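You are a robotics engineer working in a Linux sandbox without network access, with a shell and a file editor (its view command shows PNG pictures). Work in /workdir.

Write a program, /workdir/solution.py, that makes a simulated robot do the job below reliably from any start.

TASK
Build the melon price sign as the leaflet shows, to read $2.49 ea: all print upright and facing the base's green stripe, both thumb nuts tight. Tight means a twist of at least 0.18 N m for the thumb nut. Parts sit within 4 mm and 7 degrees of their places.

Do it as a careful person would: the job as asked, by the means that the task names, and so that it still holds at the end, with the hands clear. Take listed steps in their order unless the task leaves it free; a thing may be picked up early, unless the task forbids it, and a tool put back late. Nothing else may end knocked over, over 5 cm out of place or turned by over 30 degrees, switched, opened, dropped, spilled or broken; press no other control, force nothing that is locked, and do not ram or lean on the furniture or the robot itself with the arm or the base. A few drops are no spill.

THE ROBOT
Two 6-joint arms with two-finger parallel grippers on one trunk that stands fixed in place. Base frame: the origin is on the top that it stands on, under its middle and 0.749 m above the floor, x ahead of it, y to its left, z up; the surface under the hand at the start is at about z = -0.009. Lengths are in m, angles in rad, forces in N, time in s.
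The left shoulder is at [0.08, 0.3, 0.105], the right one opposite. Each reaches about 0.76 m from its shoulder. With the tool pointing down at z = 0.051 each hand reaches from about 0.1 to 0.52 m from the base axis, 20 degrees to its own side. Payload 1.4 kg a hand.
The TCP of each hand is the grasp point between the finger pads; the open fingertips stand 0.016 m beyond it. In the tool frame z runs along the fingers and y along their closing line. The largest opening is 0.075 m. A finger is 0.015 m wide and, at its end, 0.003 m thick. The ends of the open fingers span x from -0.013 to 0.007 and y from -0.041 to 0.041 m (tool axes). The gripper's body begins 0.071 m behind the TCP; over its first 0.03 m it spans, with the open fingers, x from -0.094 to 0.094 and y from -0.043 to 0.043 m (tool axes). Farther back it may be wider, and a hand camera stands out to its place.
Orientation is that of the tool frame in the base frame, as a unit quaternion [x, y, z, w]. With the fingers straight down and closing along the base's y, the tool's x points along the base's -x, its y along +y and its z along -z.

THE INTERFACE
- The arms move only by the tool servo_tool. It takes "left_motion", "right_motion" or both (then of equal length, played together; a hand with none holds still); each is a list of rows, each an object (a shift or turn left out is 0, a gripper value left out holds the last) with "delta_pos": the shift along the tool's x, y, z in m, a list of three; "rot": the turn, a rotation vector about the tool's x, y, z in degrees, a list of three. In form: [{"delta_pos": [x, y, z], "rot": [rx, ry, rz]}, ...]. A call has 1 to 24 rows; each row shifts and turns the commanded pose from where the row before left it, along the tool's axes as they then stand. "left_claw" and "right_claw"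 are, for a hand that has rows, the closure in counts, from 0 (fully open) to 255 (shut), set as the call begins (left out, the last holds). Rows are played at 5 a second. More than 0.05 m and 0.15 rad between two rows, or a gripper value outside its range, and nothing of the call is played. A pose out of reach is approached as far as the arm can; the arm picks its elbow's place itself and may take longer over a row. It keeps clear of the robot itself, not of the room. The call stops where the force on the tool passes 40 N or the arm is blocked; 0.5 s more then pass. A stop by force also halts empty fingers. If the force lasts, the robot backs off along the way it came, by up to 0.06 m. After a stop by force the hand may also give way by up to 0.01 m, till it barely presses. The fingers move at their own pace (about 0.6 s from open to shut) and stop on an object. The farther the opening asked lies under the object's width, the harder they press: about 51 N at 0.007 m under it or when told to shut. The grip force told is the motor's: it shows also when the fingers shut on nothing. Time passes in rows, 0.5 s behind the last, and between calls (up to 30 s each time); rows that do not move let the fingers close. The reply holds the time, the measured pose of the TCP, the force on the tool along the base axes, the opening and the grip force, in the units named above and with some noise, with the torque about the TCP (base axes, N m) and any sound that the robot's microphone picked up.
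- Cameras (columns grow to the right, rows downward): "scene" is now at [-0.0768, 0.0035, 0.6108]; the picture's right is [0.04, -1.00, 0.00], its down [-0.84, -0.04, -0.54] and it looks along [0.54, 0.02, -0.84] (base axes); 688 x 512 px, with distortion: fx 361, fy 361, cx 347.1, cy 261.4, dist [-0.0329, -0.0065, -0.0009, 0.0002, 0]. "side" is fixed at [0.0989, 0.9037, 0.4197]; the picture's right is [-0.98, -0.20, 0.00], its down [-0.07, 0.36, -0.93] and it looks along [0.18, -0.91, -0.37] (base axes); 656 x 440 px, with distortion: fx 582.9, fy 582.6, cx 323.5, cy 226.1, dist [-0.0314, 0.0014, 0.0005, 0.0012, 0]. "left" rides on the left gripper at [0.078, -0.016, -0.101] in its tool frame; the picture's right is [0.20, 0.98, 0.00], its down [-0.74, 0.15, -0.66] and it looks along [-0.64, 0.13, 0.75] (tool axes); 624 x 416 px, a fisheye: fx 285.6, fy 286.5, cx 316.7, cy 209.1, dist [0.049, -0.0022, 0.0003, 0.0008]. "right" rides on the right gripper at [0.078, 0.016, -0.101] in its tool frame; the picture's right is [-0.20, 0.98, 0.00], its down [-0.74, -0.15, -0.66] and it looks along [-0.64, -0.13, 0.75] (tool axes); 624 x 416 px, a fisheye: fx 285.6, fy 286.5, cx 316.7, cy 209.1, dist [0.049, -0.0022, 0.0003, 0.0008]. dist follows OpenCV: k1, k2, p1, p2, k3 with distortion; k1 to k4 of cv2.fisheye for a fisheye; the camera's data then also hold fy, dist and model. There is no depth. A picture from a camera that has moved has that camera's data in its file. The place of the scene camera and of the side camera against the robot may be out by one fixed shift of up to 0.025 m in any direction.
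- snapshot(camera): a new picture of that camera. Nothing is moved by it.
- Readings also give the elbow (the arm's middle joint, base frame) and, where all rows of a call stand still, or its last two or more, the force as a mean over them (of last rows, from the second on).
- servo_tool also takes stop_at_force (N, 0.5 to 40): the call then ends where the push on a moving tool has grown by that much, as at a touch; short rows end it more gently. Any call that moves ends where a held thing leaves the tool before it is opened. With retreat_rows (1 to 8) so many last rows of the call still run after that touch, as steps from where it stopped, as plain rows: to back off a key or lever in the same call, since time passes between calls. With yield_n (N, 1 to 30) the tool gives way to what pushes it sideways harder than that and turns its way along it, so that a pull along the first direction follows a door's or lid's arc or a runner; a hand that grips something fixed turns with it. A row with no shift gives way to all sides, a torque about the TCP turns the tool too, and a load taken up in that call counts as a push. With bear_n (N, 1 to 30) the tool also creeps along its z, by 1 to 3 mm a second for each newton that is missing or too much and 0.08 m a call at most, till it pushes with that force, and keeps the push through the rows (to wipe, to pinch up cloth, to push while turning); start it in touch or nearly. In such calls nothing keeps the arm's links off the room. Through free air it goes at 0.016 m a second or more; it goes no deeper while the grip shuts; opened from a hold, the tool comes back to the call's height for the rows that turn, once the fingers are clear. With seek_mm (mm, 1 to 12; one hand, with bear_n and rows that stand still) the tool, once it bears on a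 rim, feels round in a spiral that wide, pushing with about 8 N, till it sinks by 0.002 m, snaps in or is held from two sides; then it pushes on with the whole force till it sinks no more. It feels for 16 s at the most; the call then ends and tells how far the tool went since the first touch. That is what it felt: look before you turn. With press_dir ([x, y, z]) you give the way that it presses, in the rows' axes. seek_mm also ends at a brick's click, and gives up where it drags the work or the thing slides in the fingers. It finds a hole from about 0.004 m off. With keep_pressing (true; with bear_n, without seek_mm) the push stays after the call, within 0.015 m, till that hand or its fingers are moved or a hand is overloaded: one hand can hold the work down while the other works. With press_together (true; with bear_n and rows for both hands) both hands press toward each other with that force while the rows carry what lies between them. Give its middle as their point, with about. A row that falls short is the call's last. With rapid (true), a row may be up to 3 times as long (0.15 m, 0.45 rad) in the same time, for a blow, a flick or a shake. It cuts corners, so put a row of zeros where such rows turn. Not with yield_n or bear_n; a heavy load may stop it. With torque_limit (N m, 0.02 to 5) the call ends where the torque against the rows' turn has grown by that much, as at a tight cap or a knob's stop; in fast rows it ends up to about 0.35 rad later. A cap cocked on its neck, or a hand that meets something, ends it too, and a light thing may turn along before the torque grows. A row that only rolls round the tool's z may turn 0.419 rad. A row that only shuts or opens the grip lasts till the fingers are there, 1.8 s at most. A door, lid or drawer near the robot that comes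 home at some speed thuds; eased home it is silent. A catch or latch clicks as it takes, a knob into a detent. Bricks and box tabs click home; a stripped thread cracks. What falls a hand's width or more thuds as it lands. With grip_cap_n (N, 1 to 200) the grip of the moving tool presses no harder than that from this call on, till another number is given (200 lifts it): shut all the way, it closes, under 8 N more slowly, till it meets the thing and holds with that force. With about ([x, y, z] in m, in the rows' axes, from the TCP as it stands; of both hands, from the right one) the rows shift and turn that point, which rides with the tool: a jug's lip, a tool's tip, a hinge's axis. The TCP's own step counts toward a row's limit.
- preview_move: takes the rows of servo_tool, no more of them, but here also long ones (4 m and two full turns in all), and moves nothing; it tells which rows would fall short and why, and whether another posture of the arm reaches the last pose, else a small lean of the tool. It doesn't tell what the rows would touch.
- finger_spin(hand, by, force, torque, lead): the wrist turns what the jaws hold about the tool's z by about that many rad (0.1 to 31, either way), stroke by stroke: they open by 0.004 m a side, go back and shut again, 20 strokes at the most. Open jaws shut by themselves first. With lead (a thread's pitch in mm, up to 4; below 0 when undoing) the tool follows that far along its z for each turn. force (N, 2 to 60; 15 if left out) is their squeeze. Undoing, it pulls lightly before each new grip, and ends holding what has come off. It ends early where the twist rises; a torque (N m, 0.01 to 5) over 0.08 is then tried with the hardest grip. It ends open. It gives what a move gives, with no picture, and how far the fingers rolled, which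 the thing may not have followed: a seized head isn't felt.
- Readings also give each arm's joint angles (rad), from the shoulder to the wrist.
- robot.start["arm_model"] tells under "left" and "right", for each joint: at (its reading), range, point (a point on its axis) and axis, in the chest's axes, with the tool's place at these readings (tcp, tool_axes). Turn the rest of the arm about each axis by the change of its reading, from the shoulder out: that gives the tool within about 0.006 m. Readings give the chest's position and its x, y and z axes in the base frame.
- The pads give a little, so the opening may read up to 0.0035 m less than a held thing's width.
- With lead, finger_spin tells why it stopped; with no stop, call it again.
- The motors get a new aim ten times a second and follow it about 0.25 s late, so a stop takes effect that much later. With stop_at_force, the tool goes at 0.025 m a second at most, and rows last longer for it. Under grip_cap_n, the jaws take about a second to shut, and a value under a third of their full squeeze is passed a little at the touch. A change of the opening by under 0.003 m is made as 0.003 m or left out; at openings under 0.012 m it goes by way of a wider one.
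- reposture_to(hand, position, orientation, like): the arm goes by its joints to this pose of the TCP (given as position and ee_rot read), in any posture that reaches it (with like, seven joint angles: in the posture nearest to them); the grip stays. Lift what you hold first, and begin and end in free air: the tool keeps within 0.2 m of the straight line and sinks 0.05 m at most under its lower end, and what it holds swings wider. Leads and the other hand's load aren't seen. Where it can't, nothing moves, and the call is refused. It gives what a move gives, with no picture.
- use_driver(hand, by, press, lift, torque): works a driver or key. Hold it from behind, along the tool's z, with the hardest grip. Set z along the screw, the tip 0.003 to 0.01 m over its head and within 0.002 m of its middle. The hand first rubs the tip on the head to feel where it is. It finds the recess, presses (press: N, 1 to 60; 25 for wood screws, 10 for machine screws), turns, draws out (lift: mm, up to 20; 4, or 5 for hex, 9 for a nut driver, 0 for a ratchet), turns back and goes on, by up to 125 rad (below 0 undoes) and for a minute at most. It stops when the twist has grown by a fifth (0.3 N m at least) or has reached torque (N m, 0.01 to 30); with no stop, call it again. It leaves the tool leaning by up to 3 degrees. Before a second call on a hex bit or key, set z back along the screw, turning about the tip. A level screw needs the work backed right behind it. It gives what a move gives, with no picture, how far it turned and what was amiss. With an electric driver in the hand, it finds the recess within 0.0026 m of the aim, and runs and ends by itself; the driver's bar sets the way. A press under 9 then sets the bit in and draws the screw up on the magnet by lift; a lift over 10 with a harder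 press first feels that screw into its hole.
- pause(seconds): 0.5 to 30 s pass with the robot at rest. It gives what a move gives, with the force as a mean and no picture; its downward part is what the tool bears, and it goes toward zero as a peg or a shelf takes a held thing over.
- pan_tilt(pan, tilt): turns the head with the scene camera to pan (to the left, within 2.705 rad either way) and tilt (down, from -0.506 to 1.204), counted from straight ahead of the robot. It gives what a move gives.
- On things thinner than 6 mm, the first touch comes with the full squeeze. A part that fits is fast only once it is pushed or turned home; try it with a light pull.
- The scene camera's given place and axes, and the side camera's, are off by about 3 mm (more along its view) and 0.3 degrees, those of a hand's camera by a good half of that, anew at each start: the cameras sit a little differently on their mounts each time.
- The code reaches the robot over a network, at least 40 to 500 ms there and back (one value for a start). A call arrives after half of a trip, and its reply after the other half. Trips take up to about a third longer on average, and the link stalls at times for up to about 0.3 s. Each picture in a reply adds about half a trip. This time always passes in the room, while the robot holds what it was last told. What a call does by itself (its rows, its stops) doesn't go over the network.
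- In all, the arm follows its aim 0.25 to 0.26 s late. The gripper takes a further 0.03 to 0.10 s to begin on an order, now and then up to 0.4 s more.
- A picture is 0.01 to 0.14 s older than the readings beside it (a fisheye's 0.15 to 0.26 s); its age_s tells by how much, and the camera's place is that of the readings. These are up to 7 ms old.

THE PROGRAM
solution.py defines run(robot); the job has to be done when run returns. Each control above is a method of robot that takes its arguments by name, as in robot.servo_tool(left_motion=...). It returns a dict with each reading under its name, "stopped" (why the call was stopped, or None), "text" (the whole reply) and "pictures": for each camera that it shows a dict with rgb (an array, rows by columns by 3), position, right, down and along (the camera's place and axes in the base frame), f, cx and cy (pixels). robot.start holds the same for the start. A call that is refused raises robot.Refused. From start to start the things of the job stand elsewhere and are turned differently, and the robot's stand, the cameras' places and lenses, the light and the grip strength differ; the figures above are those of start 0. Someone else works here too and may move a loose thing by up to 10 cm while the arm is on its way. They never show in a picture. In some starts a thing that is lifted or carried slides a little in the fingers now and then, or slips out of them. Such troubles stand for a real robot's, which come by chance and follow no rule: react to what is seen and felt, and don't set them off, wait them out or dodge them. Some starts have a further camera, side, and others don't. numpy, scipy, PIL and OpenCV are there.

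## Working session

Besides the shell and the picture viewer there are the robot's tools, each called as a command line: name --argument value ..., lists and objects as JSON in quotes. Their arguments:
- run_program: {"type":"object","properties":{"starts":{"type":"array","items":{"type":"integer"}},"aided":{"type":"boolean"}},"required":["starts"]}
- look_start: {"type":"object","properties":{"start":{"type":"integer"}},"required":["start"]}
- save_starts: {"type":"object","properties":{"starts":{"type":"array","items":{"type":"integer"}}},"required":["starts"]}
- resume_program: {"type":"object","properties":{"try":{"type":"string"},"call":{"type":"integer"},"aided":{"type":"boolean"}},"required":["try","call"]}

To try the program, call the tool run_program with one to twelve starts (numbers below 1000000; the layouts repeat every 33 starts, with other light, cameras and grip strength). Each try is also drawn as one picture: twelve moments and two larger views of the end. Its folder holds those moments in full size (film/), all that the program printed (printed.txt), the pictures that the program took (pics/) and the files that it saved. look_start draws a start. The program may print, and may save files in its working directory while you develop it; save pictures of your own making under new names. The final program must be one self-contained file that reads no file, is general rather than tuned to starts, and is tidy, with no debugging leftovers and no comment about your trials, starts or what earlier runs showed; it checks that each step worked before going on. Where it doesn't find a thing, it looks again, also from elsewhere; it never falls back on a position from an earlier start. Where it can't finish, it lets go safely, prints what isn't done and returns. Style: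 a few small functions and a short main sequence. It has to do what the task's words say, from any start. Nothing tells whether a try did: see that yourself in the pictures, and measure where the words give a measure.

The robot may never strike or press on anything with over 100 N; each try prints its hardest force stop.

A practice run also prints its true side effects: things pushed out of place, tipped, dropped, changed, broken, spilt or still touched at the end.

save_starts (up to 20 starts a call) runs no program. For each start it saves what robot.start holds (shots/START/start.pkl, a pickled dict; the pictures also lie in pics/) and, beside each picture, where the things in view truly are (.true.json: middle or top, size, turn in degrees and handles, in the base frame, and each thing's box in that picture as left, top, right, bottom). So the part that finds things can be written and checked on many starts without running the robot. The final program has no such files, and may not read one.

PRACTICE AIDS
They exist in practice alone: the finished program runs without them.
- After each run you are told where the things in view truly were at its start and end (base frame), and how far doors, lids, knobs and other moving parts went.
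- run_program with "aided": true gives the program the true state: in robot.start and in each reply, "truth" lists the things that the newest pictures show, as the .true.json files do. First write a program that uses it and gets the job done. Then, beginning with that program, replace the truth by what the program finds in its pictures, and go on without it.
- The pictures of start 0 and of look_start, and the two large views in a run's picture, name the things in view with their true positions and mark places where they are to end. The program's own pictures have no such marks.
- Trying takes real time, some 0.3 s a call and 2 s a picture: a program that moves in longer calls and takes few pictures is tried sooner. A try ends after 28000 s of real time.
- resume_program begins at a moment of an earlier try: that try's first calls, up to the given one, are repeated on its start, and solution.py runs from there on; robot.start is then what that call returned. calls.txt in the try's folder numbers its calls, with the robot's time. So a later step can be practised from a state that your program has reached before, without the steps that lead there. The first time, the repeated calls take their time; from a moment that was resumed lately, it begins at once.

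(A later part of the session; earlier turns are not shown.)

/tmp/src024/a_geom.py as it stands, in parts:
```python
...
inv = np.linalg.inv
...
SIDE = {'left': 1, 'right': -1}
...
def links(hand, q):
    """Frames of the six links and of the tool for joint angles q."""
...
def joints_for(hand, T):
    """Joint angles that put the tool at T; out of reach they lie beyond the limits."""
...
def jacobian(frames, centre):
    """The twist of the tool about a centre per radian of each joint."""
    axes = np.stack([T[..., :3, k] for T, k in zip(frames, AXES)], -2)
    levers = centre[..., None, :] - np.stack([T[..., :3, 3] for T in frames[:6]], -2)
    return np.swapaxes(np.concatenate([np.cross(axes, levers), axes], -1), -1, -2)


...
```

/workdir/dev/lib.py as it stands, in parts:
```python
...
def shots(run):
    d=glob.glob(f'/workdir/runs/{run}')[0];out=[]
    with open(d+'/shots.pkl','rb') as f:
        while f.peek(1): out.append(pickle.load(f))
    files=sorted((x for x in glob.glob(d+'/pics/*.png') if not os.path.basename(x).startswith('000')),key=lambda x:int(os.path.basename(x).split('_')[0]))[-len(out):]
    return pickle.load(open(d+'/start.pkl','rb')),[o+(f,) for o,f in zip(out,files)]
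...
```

```bash
cd /workdir && cat dev/j1.py && cat dev/show.py && cat dev/hooks.py dev/m3.py && cat lk
```

```text
from lib import *
from multiprocessing import Pool
def one(run):
    ev=[];k=9
    for l in open(f'/workdir/runs/{run}/log.txt'):
        w=l.split()
        if len(w)<2: continue
        if w[1]=='PLAN': k=0
        elif w[1]=='GRIP': k=2
        elif w[1]=='pic':
            if k<3: ev.append(int(w[2]))
            k+=1
    start,S=shots(run);out=[];N=0
    for n in ev:
        h,st,tr,f=S[n-1]
        if not any(t[2] in SIDE for t in st['things']): continue
        cell=thaw(start,st);t=cell.arms[0].held() or cell.arms[1].held();p=photo_of(cell,h,f).match_all();N+=1
        if p.share(t)<.85:
            s,T=p.share(t),t.local();p.match_loosely(t,[t],t.slide(3,3),SLIDES);d=untwist(inv(T@shift(z=t.shape.size[2]/2))@t.local()@shift(z=t.shape.size[2]/2))
            if norm(d[:3])>.002: out.append('%d%s %s %.2f>%.2f %s'%(n,h[0],t.name,s,p.share(t),(d[[0,2,4]]*[1000,1000,57]).round()))
    return run,N,out
runs=[os.path.basename(r) for a in sys.argv[1:] for r in sorted(glob.glob('/workdir/runs/'+a))]
for o in Pool(2).imap(one,runs): print(o)
from lib import *
os.system('rm -f /workdir/view/g.png')
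# show.py run k cols pics... ; k>2 crops round the tool
run,k,cols=sys.argv[1],int(sys.argv[2]),int(sys.argv[3]);start,S=shots(run);ims=[]
for a in sys.argv[4:]:
    n,*name=a.split(':');h,st,tr,f=S[int(n)-1];cell=thaw(start,st);p=photo_of(cell,h,f)
    if not os.environ.get('PRE'):
        p.match_all()
    im=overlay(p,k)
    if k>2:
        X=p.arm.pose()@[0,0,.035,1] if not name else cell.things[name[0]].pose()@[*(np.array(eval(name[1]))/1000 if len(name)>1 else (0,0,0)),1]
        u=p.pixels(X[None,:3])[0][0]*k;im=cv2.getRectSubPix(im,(560,480),(int(u[0])-.5,int(u[1])-.5))
    im=im[::-1,::-1].copy();cv2.putText(im,n+h[0],(5,20),0,.7,(255,0,0),2);ims.append(im)
save('g.png',mont(ims,cols))


# ---- development hooks
import pickle, time
np.set_printoptions(precision=1, suppress=True, linewidth=200)
LOG = open('log.txt', 'w'); CELL = []; NPIC = [0]; TRUTH = {}
def note(*a):
    print('%4.0f' % (CELL[0].last['time'] if CELL else 0), *[('%.2f' % x if isinstance(x, float) else x) for x in a], file=LOG, flush=True)
_read = Cell.read
def read_(self, reply):
    self.last = reply; CELL[:] = [self]; _read(self, reply)
Cell.read = read_
def freeze(cell):
    names = {id(a): a.hand for a in cell.arms}; names.update({id(t): n for n, t in cell.things.items()}); names[id(cell.table)] = 'table'
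    shapes = {id(v): k for k, v in globals().items() if isinstance(v, Shape)}
    return dict(v=1, mean=cell.belief.mean.copy(), cov=cell.belief.cov.astype(np.float64), time=cell.last['time'], calls=cell.robot.calls,
        things=[(n, shapes[id(t.shape)], names[id(t.parent)], t.rest, t.at) for n, t in cell.things.items()],
        arms=[{k: getattr(a, k) for k in ('q', 'lash', 'bias', 'aim', 'bend', 'opening', 'wood') if hasattr(a, k)} | dict(mount=a.camera.rest) for a in cell.arms])
class Spy:
    def __init__(s, robot): s.r, s.start, s.Refused, s.calls = robot, robot.start, robot.Refused, 0
    def __getattr__(s, name):
        def call(**kw):
            r = getattr(s.r, name)(**kw); s.calls += 1
            if r.get('stopped'): note('STOP', r['stopped'])
            for l in r.get('text', '').split('\n'):
                if l.strip() and 'joints allow' not in l and not l.startswith(('time', 'left_', 'right_', 'chest', 'head ', 'taken', 'stops so far')): note(l[:200])
            if name == 'snapshot':
                NPIC[0] += 1
                for t in r.get('truth', []): TRUTH[t['name']] = t
                with open('shots.pkl', 'ab') as f: pickle.dump((kw['camera'], freeze(CELL[0]), r.get('truth')), f)
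            return r
        return call
_look = look
def look(arm, *a, **k):
    before = arm.pose(); t = time.process_time(); p = _look(arm, *a, **k)
    note('  pic', NPIC[0], arm.hand[0], untwist(inv(before) @ arm.pose())[:3] * 1000, ' '.join('%s:%d/%d' % (x.name.replace(' ', '')[-7:], p.found[x], p.expected[x]) for x in p.expected if p.expected[x] > 4 and (p.share(x) < .5 or x.parent in arm.cell.arms or x.name == 'base')))
    return p
_plan = plan
def plan(cell, job):
    t = time.process_time(); c = _plan(cell, job)
    note('PLAN', job.part.name, 'call', cell.robot.calls, [(a.hand, (G @ PAD)[[0, 2], 3].round(3).tolist(), round(np.degrees(np.arctan2(G[2, 0], -G[2, 2])))) for a, G, w in c[:1 if c[-1] is cell.table else 9]] + [('T', 0, '')] * (c[-1] is cell.table), time.process_time() - t)
    return c
def from_truth(cell):
    by = collections.defaultdict(list)
    for t in cell.robot.start['truth']: by[t['name']].append(shift(*t['centre'][:2]) @ turn('z', np.radians(t['yaw'])))
    flat = doubt([6, 6, 0], [0, 0, 1.5])
    add = lambda n, s, T: Thing(cell, n, s, cell.table, T, flat)
    add('base', BASE, by['sign base'][0]); add('cross bar', BAR, by['cross bar'][0])
    for i in (1, 2): add(f'nut {i}', NUT, by['thumb nut'][i - 1])
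    h = add('tile holder', TILE_HOLDER, by['dollar tile'][0] @ shift(.027, .035))
    for i, n in enumerate('9 $ 7 2. 5 ea 4 3.'.split()):
        Thing(cell, 'tile ' + n, TILE, h, shift((i % 4 - 1.5) * .054, *((-.035, .006) if i < 4 else (.035, .038))), doubt(.3, .5))
    h = add('post holder', POST_HOLDER, by['star topper'][0] @ shift(-.028))
    for n, s, x, z in (('post 1', POST, -.102, .005), ('post 2', POST, -.042, .005), ('star topper', STAR, .028, .015), ('melon topper', MELON, .11, .015)):
        Thing(cell, n, s, h, shift(x, 0, z), doubt(.4, .3))
    h = add('panel holder', PANEL_HOLDER, by['name panel'][0] @ shift(0, -.025))
    Thing(cell, 'name panel', PANEL, h, shift(0, .025, .004), doubt(.4, .3))
    S = by['origin strip'][0]
    if norm((inv(h.local()) @ S)[:2, 3] - [0, -.025]) < .006: Thing(cell, 'origin strip', STRIP, h, shift(0, -.025, .008), doubt(.4, .3))
    else: add('origin strip', STRIP, S)
def begin(robot):
    st = {k: v for k, v in robot.start.items()}; pickle.dump(st, open('start.pkl', 'wb'))
    cell = Cell(Spy(robot)); cell.read(robot.start); return cell
def resume(robot, run, pic):
    """Goes on from the belief saved with a picture of an earlier try."""
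    f = open(f'/workdir/runs/{run}/shots.pkl', 'rb')
    for _ in range(pic): _, st, _ = pickle.load(f)
    now = robot.start; spy = Spy(robot); spy.start = pickle.load(open(f'/workdir/runs/{run}/start.pkl', 'rb')); pickle.dump(spy.start, open('start.pkl', 'wb'))
    cell = Cell(spy); by = {a.hand: a for a in cell.arms}; by['table'] = cell.table; spy.calls = st['calls']
    for n, s, p, rest, at in st['things']: by[n] = Thing(cell, n, globals()[s], None, rest, doubt(0, 0)); by[n].at = at
    for n, s, p, rest, at in st['things']: by[n].parent = by[p]
    for a, d in zip(cell.arms, st['arms']): a.__dict__.update(d); a.camera.rest = d['mount']
    cell.belief.mean, cell.belief.cov = st['mean'], st['cov']; cell.read(robot.pause(seconds=.5))
    return cell
_run = run
def run(robot):
    pickle.dump(dict(robot.start), open('start.pkl', 'wb')); _init = Cell.__init__
    def init(s, r): _init(s, r); s.last = r.start; CELL[:] = [s]
    Cell.__init__ = init; _run(Spy(robot))
#!/bin/bash
# lk RUN from to key : compact log between two patterns
awk "/$2/{f=1} /$3/{if(f){print;exit}} f" /workdir/runs/$1/log.txt | grep -v "moved leaflet" | awk -v k="$4" '/  pic/{printf "%s%s ", $3, $4; for(i=5;i<=NF;i++) if($i ~ k) printf "%s ", substr($i,index($i,":")+1); next} / down | push /{printf "%s ", $3; next} {print}' | sed 's/  */ /g;s/\[ /[/g' | cut -c1-${W:-130}
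```

```bash
cd /workdir && cat dev/lib.py && ./lk 026_start155 "PLAN origin" "PLAN name" "instrip" | cut -c1-170 | head -70
```

```text
import os; os.environ['OMP_NUM_THREADS']='1'; os.environ['OPENBLAS_NUM_THREADS']='1'
import sys,glob,pickle,json,time; sys.path.insert(0,'/workdir/dev')
from mont import load,truth,mont,save,crop
for _f in sorted(glob.glob('/workdir/src/*.py')): exec(compile(open(_f).read(),_f,'exec'))
np.set_printoptions(precision=2,suppress=True,linewidth=170)
cv2.setNumThreads(1)
def note(*a): pass
class Fake:
    class Refused(Exception): pass
    def __init__(s,n): s.start=load(n) if isinstance(n,int) else n
def shots(run):
    d=glob.glob(f'/workdir/runs/{run}')[0];out=[]
    with open(d+'/shots.pkl','rb') as f:
        while f.peek(1): out.append(pickle.load(f))
    files=sorted((x for x in glob.glob(d+'/pics/*.png') if not os.path.basename(x).startswith('000')),key=lambda x:int(os.path.basename(x).split('_')[0]))[-len(out):]
    return pickle.load(open(d+'/start.pkl','rb')),[o+(f,) for o,f in zip(out,files)]
def thaw(start,st):
    n0=len(Cell(Fake(start)).belief.mean)
    if (len(st['mean'])-n0)%6==0 and not st.get('v'):
        ins=[36,75];st=dict(st,mean=np.insert(st['mean'],np.repeat(ins,3),0),cov=np.insert(np.insert(st['cov'],np.repeat(ins,3),0,0),np.repeat(ins,3),0,1),things=[t[:4]+(t[4]+6,) for t in st['things']]);Arm.wood=np.array([.2,-.3,4.8])
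    cell=Cell(Fake(start));by={a.hand:a for a in cell.arms};by['table']=cell.table
    for n,s,p,rest,at in st['things']: by[n]=Thing(cell,n,globals()[s],None,rest,doubt(0,0));by[n].at=at
    for n,s,p,rest,at in st['things']: by[n].parent=by[p]
    for a,d in zip(cell.arms,st['arms']): a.__dict__.update(d);a.camera.rest=d['mount']
    cell.belief.mean,cell.belief.cov=st['mean'].copy(),st['cov'].astype(float)
    return cell
def photo_of(cell,hand,file):
    arm=cell.arms[hand=='right'];cell.robot.pause=lambda **k:None;rd=cell.read;cell.read=lambda r:None
    cell.robot.snapshot=lambda camera:{'pictures':{camera:{'rgb':cv2.imread(file)[...,::-1].copy()}}}
    p=Photo(arm);cell.read=rd;return p
def overlay(p,k=2,mask=True):
    im=(255*(p.rgb/255.)**.7).astype(np.uint8)
    im=cv2.resize(im,None,fx=k,fy=k,interpolation=cv2.INTER_CUBIC)
    if mask: cv2.drawContours(im,[c*k for c in cv2.findContours(1-np.max([c[0] for c in p.covers],0),1,1)[0]],-1,(0,0,255))
    if p.cell.things:
        for u in p.edges(list(p.cell.things.values()))[0]:
            x,y=((u+.5)*k-.5).round().astype(int);im[y:y+2,x:x+2]=(255,0,255)
    return im
def survey_of(run):
    """A fresh cell with the survey pictures of a run."""
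    start,S=shots(run);cell=Cell(Fake(start));P=[]
    for k,(h,st,tr,f) in enumerate(S[:16]):
        for a,d in zip(cell.arms,st['arms']): a.__dict__.update(d)
        P.append(photo_of(cell,h,f))
        if k<2: rd=cell.read;cell.read=lambda r:None;calibrate_camera(P.pop().arm);cell.read=rd
    return cell,P,S
 985 PLAN origin strip call 771 [('left', [0.045, 0.011], 0), ('right', [-0.045, 0.008], -120), ('left', [0.045, 0.011], -15)] 3.3
228l 229l 1006 moved base [2.1 8.5 2.1 7.9] [0.5 -0.5 0. -0. 0. -9.9]
230l 231l 1013 GRIP 3.60
232l 20/22 1018 PLAN origin strip call 794 [('left', [0.045, 0.006], 0), ('right', [-0.045, 0.008], -140), ('left', [0.045, 0.011]
233l 21/22 1035 ends origin strip 10.00 136.76 129.87
234r 42/51 1039 ends origin strip 11.00 133.61 125.03
235r 38/50 1044 ends origin strip 34.00 127.94 101.44
236r 32/40 1047 ends origin strip -7.00 130.94 125.34
237r 29/45 1053 GRIP 3.50
238r 18/30 1057 PLAN origin strip call 823 [('right', [-0.046, 0.01], -140), ('left', [0.045, 0.011], -25)] 1.94
239r 16/30 1072 ends origin strip -45.00 102.79 62.98
240l 16/26 241l 12/25 242l 19/24 243l 16/24 1086 GRIP 3.60
244l 16/20 1091 PLAN origin strip call 845 [('left', [0.045, 0.01], -25)] 0.16
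245l 15/20 1102 .. [-0.5 -0.3 34.1] [-0.3 1.8 29.1] [1.4, 0.8, -0.4]
246l 14/20 1113 moved origin strip [18.9 30.2 10.7 28.6] [-3.7 -0.1 8.2 -0.9 -78.9 -0.6]
247r 25/28 1113 .. [-4. -0.7 36.4] [-4.4 1.6 45.6] [1.5, -0.4, 1.0]
248l 20/20 249r 27/31 1120 .. [1. 3.3 14.8] [1. -2.1 20.3] [0.4, -2.4, 0.9]
1120 STEP -1
250l 20/20 251r 26/29 1126 .. [1.5 0.5 2.8] [1.3 0.5 15. ] [-0.1, -0.5, -0.9]
0.85 252l 20/20 253r 24/28 1131 .. [1.6 0.4 1.7] [1.5 0.7 13.4] [0.8, 0.4, 1.1]
-1.15 254l 20/20 255r 25/28 1135 .. [2. -0. -0.2] [2. -0. 11.] [2.0, 0.6, 0.9]
-3.15 256l 20/20 257r 24/27 1140 .. [2. 0. -2.8] [2.1 -0.4 8.5] [2.3, 1.0, 1.0]
-5.15 258l 20/20 259r 25/27 1145 .. [1.9 -0.4 -4.8] [1.9 -0.5 7.1] [0.4, -0.3, 2.0]
1145 STEP 1
260l 20/20 261r 22/25 1152 .. [-1.1 -0.3 -8.8] [-1.3 -0.4 2.6] [-1.2, -0.9, 0.1]
0.61 262l 20/20 263r 22/24 1157 .. [-1.6 0.2 -10.5] [-2.1 1.4 1.2] [1.7, -0.8, 0.4]
-1.39 264l 20/20 265r 19/23 1162 .. [-1.7 0.1 -13. ] [-2.4 1. -1.6] [0.8, 0.5, 1.7]
-3.39 266l 20/20 267r 20/24 1166 .. [-1.3 0. -14.5] [-1.8 -0.2 -3.2] [1.5, -0.1, 0.8]
-20.85 268l 20/20 269r 15/16 1172 .. [-0.6 0.3 -21. ] [-0.8 -0.3 -20.9] [1.3, 1.3, 0.5]
-32.96 270l 20/20 271r 11/12 1177 .. [-0.8 -0.4 -31.4] [-1. -0.2 -32.1] [1.9, -1.3, 0.5]
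-44.96 272l 17/20 273r 10/12 1182 .. [-0.5 0.1 -44.3] [-0.4 0. -44.6] [2.7, 0.0, 0.5]
-56.96 274l 19/20 275r 10/12 1187 .. [0.7 0.2 -55.1] [0.7 0.8 -53. ] [-0.4, 0.1, 4.7]
-60.96 276l 19/20 277r 11/12 1192 .. [0.8 -0.1 -55.9] [0.8 0.7 -53.3] [-0.9, 0.5, 8.0]
-64.96 278l 20/20 279r 8/11 1197 .. [1.4 0.7 -58.1] [0.8 0.6 -52.5] [-2.8, 2.7, 11.7]
280l 20/20 281r 10/12 1202 .. [1.3 0.1 -58. ] [0.4 0.4 -52. ] [-2.4, -0.1, 2.8]
-58.97 282l 19/20 283r 8/12 1207 .. [2.2 0.4 -54.6] [0.8 0.5 -53.4] [-3.1, 2.1, 3.5]
-62.97 284l 20/20 285r 8/12 1212 .. [3.1 0.4 -54.6] [0.9 0.5 -53.8] [0.2, -0.4, 11.1]
286l 20/20 287r 8/12 1217 .. [3.1 0.4 -54.1] [1. 0.4 -53.1] [-1.5, 0.9, 1.6]
-57.61 288l 20/20 289r 10/11 1221 .. [2. 0.5 -55.6] [1.8 0.4 -52.8] [-0.5, -1.8, 2.2]
-61.61 290l 20/20 291r 11/11 1226 .. [1.9 0.7 -56.8] [2.1 0.3 -53.2] [0.7, -0.8, 7.2]
-65.61 292l 20/20 293r 7/11 1231 .. [2.3 0.8 -57.7] [2.5 0.1 -53.3] [-1.8, 1.1, 10.7]
294l 20/20 295r 10/11 1236 .. [2.3 0.6 -57.1] [2.4 0.1 -52.8] [-1.9, 0.1, 2.1]
-58.94 296l 19/20 297r 7/12 1241 .. [2.7 0.3 -55.7] [2.6 0.1 -53.7] [-3.4, 2.3, 5.2]
-62.94 298l 20/20 299r 8/11 1246 .. [3.1 0.5 -55.1] [2.9 0.1 -53.9] [1.2, 1.6, 10.7]
300l 19/20 301r 8/12 1250 .. [3.2 0.3 -54.8] [2.9 0.2 -53.3] [-1.5, 0.0, 3.4]
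-58.02 302l 20/20 1255 moved origin strip [3.5 11.2 3. 11.3] [-0.1 -0. -2.4 2.4 -42.4 0.5]
303r 10/11 1255 .. [3.2 0.5 -64.1] [2.4 0.4 -50.4] [0.6, -2.2, 3.3]
-62.02 304l 19/20 305r 8/12 1261 .. [4.8 0.4 -53.9] [4.3 0.2 -53.5] [-1.6, 2.3, 6.3]
306l 20/20 307r 10/12 1265 .. [5.9 0.2 -52.9] [5.3 0.2 -53.3] [-0.9, 0.3, 0.7]
-57.09 308l 20/20 309r 10/11 1270 .. [3.7 -0.4 -56.6] [3.7 0.7 -51.7] [1.1, -1.7, 1.8]
-61.09 310l 19/20 311r 10/11 1276 .. [3.8 0. -58. ] [4.1 0.6 -51.9] [-0.6, -1.1, 5.6]
-65.09 312l 20/20 313r 10/11 1280 .. [3.7 0. -58.5] [4.6 0.4 -52. ] [-1.1, 0.8, 9.7]
314l 20/20 315r 9/11 1285 .. [3.6 -0.3 -58. ] [4.6 0.4 -51.7] [0.2, 0.7, 1.9]
-58.85 316l 19/20 317r 7/11 1291 .. [4.5 0.3 -56.5] [4.9 0. -52. ] [-2.8, -0.2, 3.3]
-62.85 318l 19/20 319r 7/11 1296 .. [5.1 0.3 -58.6] [5.1 -0.2 -51.2] [-3.0, 0.1, 9.0]
320l 19/20 321r 9/11 1301 .. [5.6 0.1 -58.6] [5.2 -0.3 -50.6] [-0.7, 0.6, 2.1]
322l 323r 1308 .. [0.2 -0.6 -67. ] [0.1 -0.1 -67. ] [-0.8, -0.7, -1.7]
1308 SITS [0.2 -0.6 -67. ] [0.1 -0.1 -67. ]
1308 PLAN name panel call 1050 [('right', [0.045, 0.026], -30)] 0.22
```

```bash
cd /workdir/dev && python j1.py "026_start155" && python show.py 026_start155 1 3 238 241 244 245 248 249 276 277 323
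```

```text
('026_start155', 72, ['234r origin strip 0.84>0.82 [ 0. -2. -1.]', '241l origin strip 0.51>0.95 [-2. 18.  2.]', '245l origin strip 0.74>0.99 [-0. 14.  0.]', '246l origin strip 0.71>1.00 [-0. 13. -1.]'])
```

View /workdir/view/g.png

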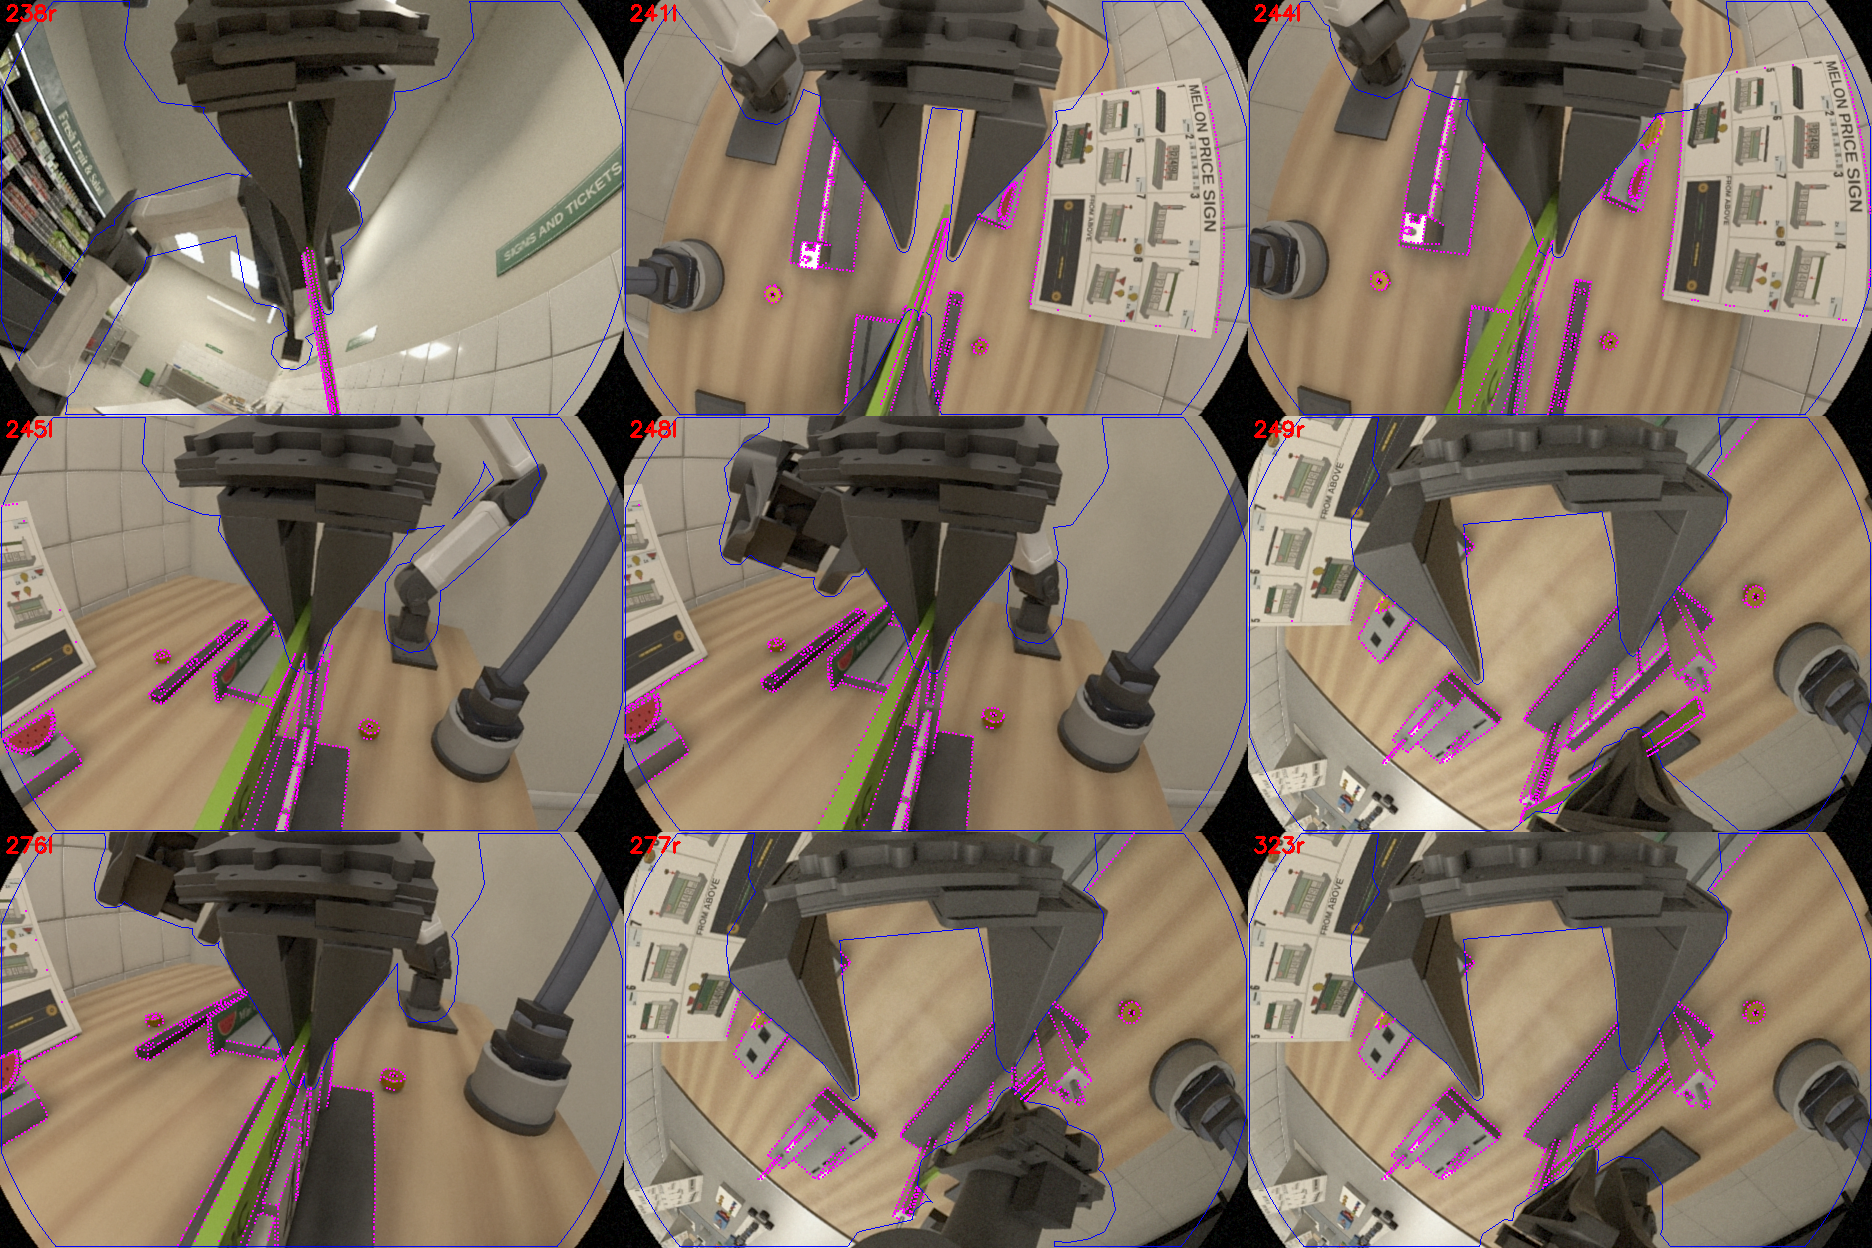

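```bash
cd /workdir/dev && grep -h " ends " ../runs/026*/log.txt | awk '{printf "%s ", $5}'; echo; PRE=1 python show.py 026_start155 1 3 232 234 235 236 237 240
```

```text
2.00 2.00 39.00 -33.00 12.00 -16.00 2.00 3.00 -2.00 -2.00 -4.00 10.00 11.00 34.00 -7.00 -45.00 
```

View /workdir/view/g.png

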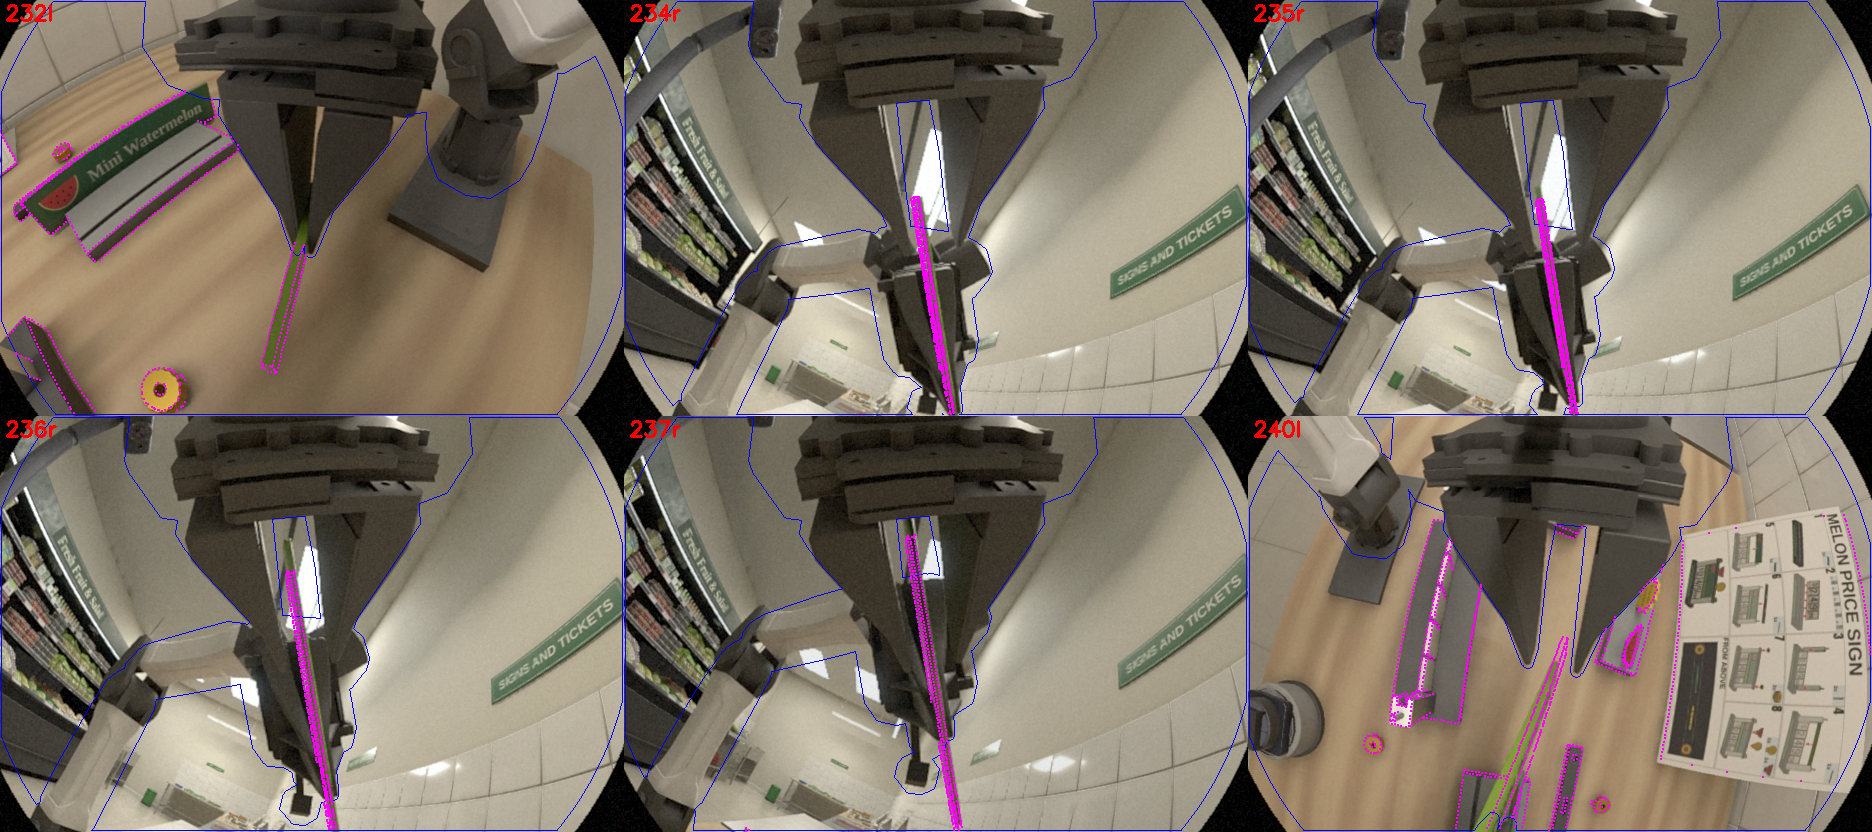

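```bash
cd /workdir && for r in runs/02[346]*; do if grep -q " ends " $r/log.txt; then echo "== $r"; awk '/PLAN origin/{f=1} /STEP/{f=0} f' $r/log.txt | grep -E "ends|GRIP|SETBACK|PLAN" | awk '/PLAN/{printf "P "} /ends/{printf "%d ",$5} /GRIP/{printf "G "} /SETBACK/{printf "S "} END{print ""}'; fi; done | paste - - 
```

```text
== runs/023_start105	P G P 
== runs/023_start107	P G -4 P 
== runs/023_start110	P G P 
== runs/023_start111	P G P 
== runs/023_start112	P G P -10 -2 G P 10 G P 
== runs/023_start113	P G P 
== runs/023_start117	P G P G P G P 
== runs/024_start111	P G P 
== runs/024_start115	P G -3 P 
== runs/024_start120	P G -4 P 
== runs/024_start121	P -7 G P 
== runs/026_start125	P G P 
== runs/026_start128	P G P 39 -33 12 G P -16 G P 
== runs/026_start129	P G P 
== runs/026_start130	P G P 
== runs/026_start132	P G P 
== runs/026_start151	P G P 
== runs/026_start155	P G P 10 11 34 -7 G P -45 G P 
```

```bash
cd /workdir && ./lk 026_start131 "PLAN melon" "SITS" "ntopper" | cut -c1-140 | head -60; ./lk 026_start125 "PLAN tile ea" "SITS" "tileea" | cut -c1-140 | head -50
```

```text
2084 PLAN melon topper call 1645 [('left', [0.0, 0.028], -40)] 0.74
460l 461l 462l 463l 2111 GRIP 3.00
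464l 31/36 2116 PLAN melon topper call 1672 [('left', [0.001, 0.028], -39)] 0.57
465l 29/35 2123 .. [0.4 -0.8 23.5] [0.4 -1. 23.8] [-2.5, 4.5, -3.4]
466l 31/36 467r 68/74 2140 .. [0.4 -0.6 23. ] [0.3 -0.9 22.7] [-2.0, 4.4, -3.1]
468l 28/36 469r 74/78 2148 .. [3.4 -0.8 8.8] [2.8 -0.8 13.9] [1.7, -4.9, 1.7]
2148 STEP -1.00
470l 27/36 471r 70/77 2154 .. [3.7 0. 3.3] [3.1 -0. 8.6] [1.5, -3.4, 0.5]
1.00 472l 27/36 473r 68/76 2158 .. [3.1 -0. 1.3] [2.5 0. 6.6] [0.3, -2.3, 1.0]
-1.00 474l 27/35 475r 70/77 2163 .. [3.5 0.1 0.9] [2.9 0. 6.3] [1.7, -2.2, 0.7]
-3.00 476l 26/33 477r 68/75 2167 .. [3. -0.1 -1. ] [2.4 -0.2 4.3] [0.8, -2.3, 1.0]
-5.00 478l 26/33 479r 68/75 2171 .. [2.9 -0.2 -0.9] [2.3 -0.2 4.4] [0.4, -1.9, 1.7]
480l 27/36 481r 70/77 2176 .. [2. -0.2 1.9] [1.5 -0.1 7.1] [-1.6, 2.6, -2.3]
-0.14 482l 26/36 483r 68/77 2180 .. [2.4 0. 2. ] [1.8 0. 7.2] [-0.3, -1.4, 0.5]
-2.14 484l 27/36 485r 68/76 2184 .. [3. 0.3 1.6] [2.4 0.3 6.9] [1.6, -2.0, 1.8]
-4.14 486l 27/33 487r 67/74 2189 .. [3.1 0.3 -1.4] [2.6 0.3 3.9] [0.9, -2.6, 1.5]
-6.14 488l 26/33 489r 68/75 2193 .. [3.2 0.5 -1.4] [2.6 0.5 3.9] [0.1, -1.0, -0.3]
490l 30/36 491r 72/77 2197 .. [2.6 0.1 7.2] [2. 0.1 12.5] [-1.8, 2.7, -4.1]
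492l 33/36 493r 73/77 2202 .. [3. 0.3 7.6] [2.4 0.3 12.9] [0.0, -1.6, 1.4]
2202 SETBACK the melon topper does not go in
494l 32/36 2215 PLAN melon topper call 1758 [('left', [0.001, 0.028], -38)] 2.58
495l 30/36 2225 .. [0.6 0.3 14.9] [0.6 0.5 14.6] [-1.2, 2.8, -0.8]
496l 29/36 497r 73/76 2234 .. [1.7 0.1 14.6] [1.6 0.3 13.8] [-0.4, 1.0, -1.1]
498l 29/36 499r 71/77 2242 .. [3.6 -0. 10.2] [3.4 -0.1 13. ] [3.1, -4.9, 2.6]
2242 STEP -1.00
500l 27/36 501r 70/76 2246 .. [3. 0.1 3.6] [2.8 0. 6.6] [2.3, -4.5, 0.9]
1.00 502l 30/36 503r 70/77 2250 .. [3.7 0.3 2.8] [3.5 0.3 6. ] [1.4, -1.9, 2.5]
-1.00 504l 29/35 505r 71/76 2255 .. [2.6 0.4 2.3] [2.4 0.4 5.2] [0.3, -0.9, 1.4]
-3.00 506l 29/36 507r 68/77 2259 .. [2.8 0.4 1.5] [2.7 0.4 4.4] [1.3, -1.1, 1.6]
508l 28/36 509r 73/77 2263 .. [2.9 -0.1 7.8] [2.7 -0.1 10.8] [-2.0, 3.7, -2.5]
510l 28/35 511r 73/76 2267 .. [3.1 -0.3 7.2] [3. -0.3 10.2] [-0.9, 1.3, 0.7]
512l 30/35 513r 74/77 2271 .. [3.7 -0. 7. ] [3.6 -0.1 10.1] [-0.1, -0.4, 1.1]
1.00 514l 28/35 515r 71/76 2276 .. [3.5 0.1 2.3] [3.3 0.1 5.2] [-0.9, -0.7, 0.6]
-1.00 516l 25/32 517r 65/74 2280 .. [3.5 0.2 -2.4] [3.4 0.1 0.4] [1.1, -3.5, 2.5]
-3.00 518l 26/32 519r 65/73 2285 .. [3.6 0.1 -2.4] [3.4 0.1 0.4] [3.0, -3.3, 3.2]
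-5.00 520l 25/32 521r 65/73 2289 .. [3.7 -0. -2.5] [3.5 -0.1 0.5] [2.2, -3.6, 2.6]
-7.00 522l 25/32 523r 65/73 2293 .. [3.7 0.2 -2.7] [3.5 0.1 0.4] [2.6, -3.8, 2.6]
2293 SETBACK the melon topper does not go in
524l 24/32 2306 PLAN melon topper call 1842 [('left', [0.001, 0.029], -40)] 0.58
525l 31/36 2314 .. [-1.1 -0.1 16.1] [-1.1 0. 16.3] [-2.3, 4.2, -3.5]
526l 29/36 527r 70/77 2326 .. [-0.4 0. 15.5] [-0.4 0.1 15.2] [-2.9, 5.2, -2.7]
528l 28/36 529r 66/77 2332 .. [3. -0.7 3.6] [2.4 -0.7 8.5] [1.8, -3.5, 1.3]
2332 STEP -1.00
530l 27/34 531r 65/76 2337 .. [3.2 0.3 -1.3] [2.7 0.3 3.6] [1.8, -4.3, 2.1]
-3.33 532l 23/29 533r 64/73 2341 .. [3.3 0.4 -4.8] [2.7 0.4 0.4] [3.0, -3.2, 2.4]
534l 22/27 535r 63/71 2345 .. [1. -0. -6.2] [0.3 -0.1 -0.8] [1.9, -3.7, 1.2]
536l 29/34 537r 64/74 2350 .. [-0.3 0.9 -2.2] [-0.6 0.9 1.8] [-2.5, 4.1, -2.2]
538l 24/31 539r 61/70 2355 .. [0. 0.3 -4.8] [-0.1 0.1 -2.8] [-1.1, 3.2, -2.0]
540l 25/30 541r 65/70 2360 .. [-0.2 0. -4. ] [-0.2 -0. -3.7] [-2.7, 4.9, -3.7]
-7.86 -11.86 -15.86 -19.86 542l 21/28 543r 60/67 2369 .. [0.5 0.4 -9.4] [0.5 0.4 -8.9] [0.2, 1.6, 0.7]
544l 545r 2375 .. [-0. -0.3 -9.1] [-0. -0.2 -9.1] [-1.1, 0.1, -1.7]
2375 SITS [-0. -0.3 -9.1] [-0. -0.2 -9.1]
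 577 PLAN tile ea call 447 [('left', [0.0, 0.054], -10)] 0.30
136l 137l 138l 139l 597 GRIP 4.10
140l 22/22 602 PLAN tile ea call 467 [('left', [-0.001, 0.054], -10)] 0.18
141l 21/21 609 .. [5.5 0.9 25.2] [5.5 0.7 24.5] [4.5, -6.3, 1.0]
142l 20/21 143r 19/20 625 .. [5.7 0.8 24.9] [5.7 0.6 24.1] [3.8, -6.0, 2.4]
144l 18/20 145r 17/17 633 .. [7.3 -1.3 7.9] [7.3 -1.3 7.7] [2.5, -5.0, 0.8]
 633 STEP 0
146l 15/17 147r 22/22 639 .. [-0.5 -0.1 2. ] [-0.5 0. 1.8] [3.1, -4.3, 0.8]
-0.09 148l 16/16 149r 22/22 643 .. [0.2 0.4 0.2] [0.2 0.5 0.3] [2.8, -4.2, 1.6]
-2.09 646 moved tile ea [3.5 16.6 3.2 14.7] [5.2 0.6 1.8 10.1 -80.6 -4.3]
150l 14/14 151r 21/21 648 .. [-0.3 0.4 -1. ] [-0.3 0.5 -0.9] [1.8, -2.3, 0.8]
-4.09 152l 16/17 153r 20/21 652 .. [0.1 -0.6 -1.5] [0.1 -0.7 -1.4] [0.1, 0.2, 0.4]
-6.09 655 moved tile ea [4.2 17. 3.2 15.2] [5. 0.6 1.5 10.3 -76.1 -6.3]
154l 15/15 155r 21/21 657 .. [1.3 0.3 -1.6] [1.3 0.3 -1.4] [0.8, 0.0, 0.5]
-8.09 156l 16/16 157r 19/20 661 .. [0.5 -0.2 -2.9] [0.5 -0.2 -2.8] [1.3, -1.6, 0.5]
-10.09 158l 11/12 159r 13/13 665 .. [0.2 0.2 -3.6] [0.2 0.2 -3.5] [0.7, -0.4, -0.6]
-7.52 -11.52 -15.52 -19.52 160l 10/10 161r 11/12 673 .. [-0.4 -0.2 -8.3] [-0.4 -0.3 -8.4] [-1.9, 3.4, -2.1]
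-12.37 -16.37 162l 11/11 163r 13/13 679 .. [-0.3 -0.3 -4.7] [-0.3 0.2 -4.7] [-1.6, 1.7, -1.6]
-8.69 -12.69 164l 16/16 165r 20/21 686 .. [-0.2 0.3 -0.3] [-0.3 -0.4 -0.1] [-2.9, 2.0, -1.7]
-4.20 -8.20 166l 13/13 167r 16/17 692 .. [-3. 1.3 2. ] [-3. 1.3 0.6] [-1.7, 3.1, -2.3]
-2.68 -6.68 -10.68 -14.68 -18.68 168l 9/10 169r 11/13 702 .. [0.3 -0.3 -8.8] [0.2 -0.4 -7.4] [-2.3, 2.2, -1.8]
-12.14 -16.14 -20.14 170l 10/10 171r 11/11 709 .. [0.3 0.2 -7.7] [0.3 0.2 -7.6] [-2.1, 3.4, -1.0]
-11.64 -15.64 172l 13/13 173r 14/15 716 .. [0.2 -0.3 -4.6] [0.2 -0.3 -4.4] [-1.0, 1.2, -1.2]
 716 SETBACK the tile ea sticks
174l 12/12 731 PLAN tile ea call 583 [('left', [-0.001, 0.055], -10)] 2.02
175l 21/21 739 .. [3.8 1.8 28.8] [3.8 2.2 27.8] [-1.0, 2.1, -0.6]
176l 21/21 177r 24/26 751 .. [4.3 2.4 29.7] [4.3 2.9 28.8] [-0.7, 2.7, -1.9]
178l 19/20 179r 21/25 758 .. [6.9 -1.2 8.3] [6.9 -1.2 8. ] [1.7, -3.4, 1.3]
 758 STEP 0
180l 16/16 181r 23/24 763 .. [0.6 0.7 1.1] [0.6 0.8 1.1] [1.6, -3.2, 0.1]
-0.89 182l 15/16 183r 22/24 768 .. [-0.3 0.5 -0.6] [-0.3 0.5 -0.6] [2.9, -4.9, 1.5]
-2.89 184l 14/16 185r 20/23 772 .. [-0.5 0.6 -1.8] [-0.5 0.6 -1.8] [2.1, -1.5, 0.2]
-4.89 186l 12/12 187r 16/17 776 .. [-0. -0. -3.6] [-0. -0. -3.4] [1.4, -1.7, 1.4]
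-7.53 -12.12 -16.12 -20.12 188l 9/9 189r 14/15 784 .. [-0.3 -0. -11.7] [-0.3 -0. -11.3] [1.0, -0.3, 0.5]
190l 191r 790 .. [-0.2 -0.2 -12. ] [-0.2 -0. -12. ] [-0.3, -1.3, -1.7]
 790 SITS [-0.2 -0.2 -12. ] [-0.2 -0. -12. ]
```

```bash
cd /workdir && ls runs/026_start125 && sed -n '480,484p' runs/026_start125/calls.txt | cut -c1-600; grep -n "reach\|STOP" runs/026_start125/log.txt | head; sed -n '/^def links/,$p' src/a_geom.py
```

```text
calls.txt
film
film.png
log.txt
pics
printed.txt
shots.pkl
solution.py
start.pkl
480 628.8 s servo_tool
481 630.3 s servo_tool
482 631.4 s pause
483 631.6 s snapshot
484 633.1 s pause
984:2229 STOP stopped in row 3 (right hand): the torque grew by the amount asked; the commanded pose is now the measured one
def links(hand, q):
    """Frames of the six links and of the tool for joint angles q."""
    T = [shift(.06, .3 * SIDE[hand], .064) @ turn('z', q[..., 0])]
    for step in (shift(.02, 0, .041) @ turn('y', q[..., 1]),
                 shift(z=.264) @ turn('y', q[..., 2] - PI / 2),
                 shift(.245, 0, .06) @ turn('y', q[..., 3] - PI / 2),
                 shift(z=-.074) @ turn('x', q[..., 4]),
                 shift(z=-.035) @ turn('z', q[..., 5]),
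                 shift(-.044, 0, -.1313) @ DOWN):
        T.append(T[-1] @ step)
    return T


def joints_for(hand, T):
    """Joint angles that put the tool at T; out of reach they lie beyond the limits."""
    wrist = (T @ [-.044, 0, -.1663, 1])[..., :3] - [.06, .3 * SIDE[hand], .105]
    pan = np.arctan2(wrist[..., 1], wrist[..., 0])
    M = turn('z', -pan) @ T @ DOWN
    pitch = np.arctan2(M[..., 0, 2], M[..., 2, 2])
    r = np.hypot(wrist[..., 0], wrist[..., 1]) - .02 + .074 * np.sin(pitch)
    z = wrist[..., 2] + .074 * np.cos(pitch)
    upper, fore = .264, np.hypot(.245, .06)
    bend = np.arccos(np.clip((r * r + z * z - upper ** 2 - fore ** 2) / (2 * upper * fore), -1, 1))
    shoulder = np.arctan2(r, z) - np.arctan2(fore * np.sin(bend), upper + fore * np.cos(bend))
    elbow = bend + np.arctan2(.06, .245)
    return np.stack([pan, shoulder, elbow, pitch + PI - shoulder - elbow,
                     -np.arcsin(np.clip(M[..., 1, 2], -1, 1)),
                     np.arctan2(M[..., 1, 0], M[..., 1, 1])], -1)


def jacobian(frames, centre):
    """The twist of the tool about a centre per radian of each joint."""
    axes = np.stack([T[..., :3, k] for T, k in zip(frames, AXES)], -2)
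    levers = centre[..., None, :] - np.stack([T[..., :3, 3] for T in frames[:6]], -2)
    return np.swapaxes(np.concatenate([np.cross(axes, levers), axes], -1), -1, -2)


def joints_per_shift(hand, q):
    """Joint changes that shift the tool along x, y and z, as far as the arm isn't stretched that way."""
    frames = links(hand, q)
    J = jacobian(frames, frames[-1][..., :3, 3])
    return np.linalg.solve(np.swapaxes(J, -1, -2) @ J + .025 ** 2 * np.eye(6), np.swapaxes(J[..., :3, :], -1, -2))


def wrist_radius(q):
    """How far the wrist is in front of the arm's upright axis; near it the arm can't be steered."""
    fore = q[..., 1] + q[..., 2]
    return .02 + .264 * np.sin(q[..., 1]) + .245 * np.sin(fore) - .06 * np.cos(fore) + .074 * np.sin(fore + q[..., 3])


def slack(q):
    """How far the joints are from their nearest limit, and from postures in which the arm can't be steered."""
    return np.min([(q - LOW).min(-1), (HIGH - q).min(-1), q[..., 2] - .5, 8 * (wrist_radius(q) - .05)], 0)
```

```bash
cd /workdir/dev && cat > f1.py <<'E'
from lib import *
import re
D={}
for run in sorted(os.path.basename(r) for r in glob.glob('/workdir/runs/026*')):
    start,S=shots(run);pics=[];rows=[];kind=''
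    for l in open(f'/workdir/runs/{run}/log.txt'):
        w=l.split()
        if len(w)<2: continue
        if w[1]=='pic': pics.append(int(w[2]))
        elif w[1] in('down','push'): kind=w[1];h=float(w[2])
        elif w[1]=='..':
            F=np.array(eval(l[l.rindex('['):]));st=S[pics[-1]-1][1]
            held=[t[2] for t in st['things'] if t[2] in SIDE]
            if held:
                hand=held[0];a=st['arms'][hand=='right'];fr=links(hand,a['q']);J=jacobian(fr,fr[-1][:3,3])
                lag=a['q']-joints_for(hand,a['aim'])
                rows.append((pics[-1],hand,F,inv(J).T*lag,(J@lag)[:3],a['bias'],J,kind))
            kind=''
    D[run]=rows
pickle.dump(D,open('/tmp/f1.pkl','wb'))
for run,rows in D.items():
  for hand in SIDE:
    R=[r for r in rows if r[1]==hand]
    if len(R)<10: continue
    A=np.vstack([r[3] for r in R]);b=np.concatenate([r[2] for r in R]);K=np.linalg.lstsq(A,b,rcond=None)[0]
    print(run,hand,len(R),K.round(0),b.reshape(-1,3).std(0),(A@K-b).reshape(-1,3).std(0))
E
python f1.py
```

```text
Traceback (most recent call last):
  File "/workdir/dev/f1.py", line 25, in <module>
    A=np.vstack([r[3] for r in R]);b=np.concatenate([r[2] for r in R]);K=np.linalg.lstsq(A,b,rcond=None)[0]
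                                                                         ~~~~~~~~~~~~~~~^^^^^^^^^^^^^^^^
numpy.linalg.LinAlgError: Incompatible dimensions
```

```bash
cd /workdir/dev && sed -i 's/inv(J).T\*lag,/(inv(J).T*lag)[:3],/' f1.py && python f1.py
```

```text
026_start125 left 114 [25. 23. 13.  0. -7.  4.] [1.8  2.25 1.47] [1.35 1.61 1.22]
026_start125 right 75 [22. 22. 10. 13. -6.  2.] [1.55 1.74 1.73] [1.08 1.25 1.41]
026_start126 left 40 [ 22.  36.   4.  -9. -46. -11.] [1.74 2.97 1.43] [1.2  2.09 1.46]
026_start126 right 128 [-5. 21. 23. 20. 20.  1.] [0.98 1.21 1.86] [0.8  1.05 1.27]
026_start127 left 184 [11. 24. 14.  7. 10.  4.] [2.01 1.23 1.87] [1.42 0.93 1.42]
026_start128 left 133 [27. 32. 13.  5. -3. -2.] [1.36 1.45 1.57] [0.98 1.01 1.26]
026_start128 right 66 [11. 33. -3. 10. 16. 11.] [1.63 2.69 2.24] [1.14 1.9  2.09]
026_start129 left 55 [ 29.  18.  12. -12. -39.  24.] [1.57 2.25 1.37] [1.15 1.62 1.16]
026_start129 right 124 [ 4. 36. 17.  5. 14.  2.] [1.33 1.47 1.77] [1.08 1.07 1.34]
026_start130 left 102 [ 27.  27.   9.  -6. -26.  -1.] [1.95 1.89 1.5 ] [1.34 1.13 1.27]
026_start130 right 73 [22. 19. 21.  3. 23. -3.] [1.78 1.64 1.75] [1.27 1.12 1.32]
026_start131 left 47 [ 8. 23. 24. -5. 11.  3.] [1.82 3.24 2.18] [1.01 1.81 1.35]
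026_start131 right 154 [ 30.  29.  31.  17. -21.   1.] [1.18 1.06 1.87] [1.05 0.78 1.23]
026_start132 left 40 [ 17.  22.   6. -12.  -8.   6.] [1.97 2.85 1.34] [1.36 1.92 1.35]
026_start132 right 150 [-6. 26. 28.  1. 14.  9.] [1.2  0.9  1.53] [0.91 0.76 1.2 ]
026_start151 left 141 [12. 29. 10.  4.  4. -0.] [1.36 1.02 1.4 ] [1.16 0.92 1.24]
026_start151 right 38 [13. 14. 21. -2. 26.  6.] [1.76 2.52 1.85] [1.03 1.34 1.44]
026_start155 left 165 [-4. 28. 33. 14.  4.  5.] [1.32 1.24 2.59] [1.07 1.06 1.72]
026_start155 right 69 [  7.  33.  -4.   7.   1. -11.] [1.39 2.95 1.65] [1.01 2.14 1.55]
026_start156 left 123 [10. 34. 24. 11. -3. -4.] [1.33 1.41 2.9 ] [1.26 1.15 1.85]
026_start156 right 160 [26. 31. 18. 13.  4.  3.] [1.08 1.97 2.66] [0.88 1.46 1.87]
```

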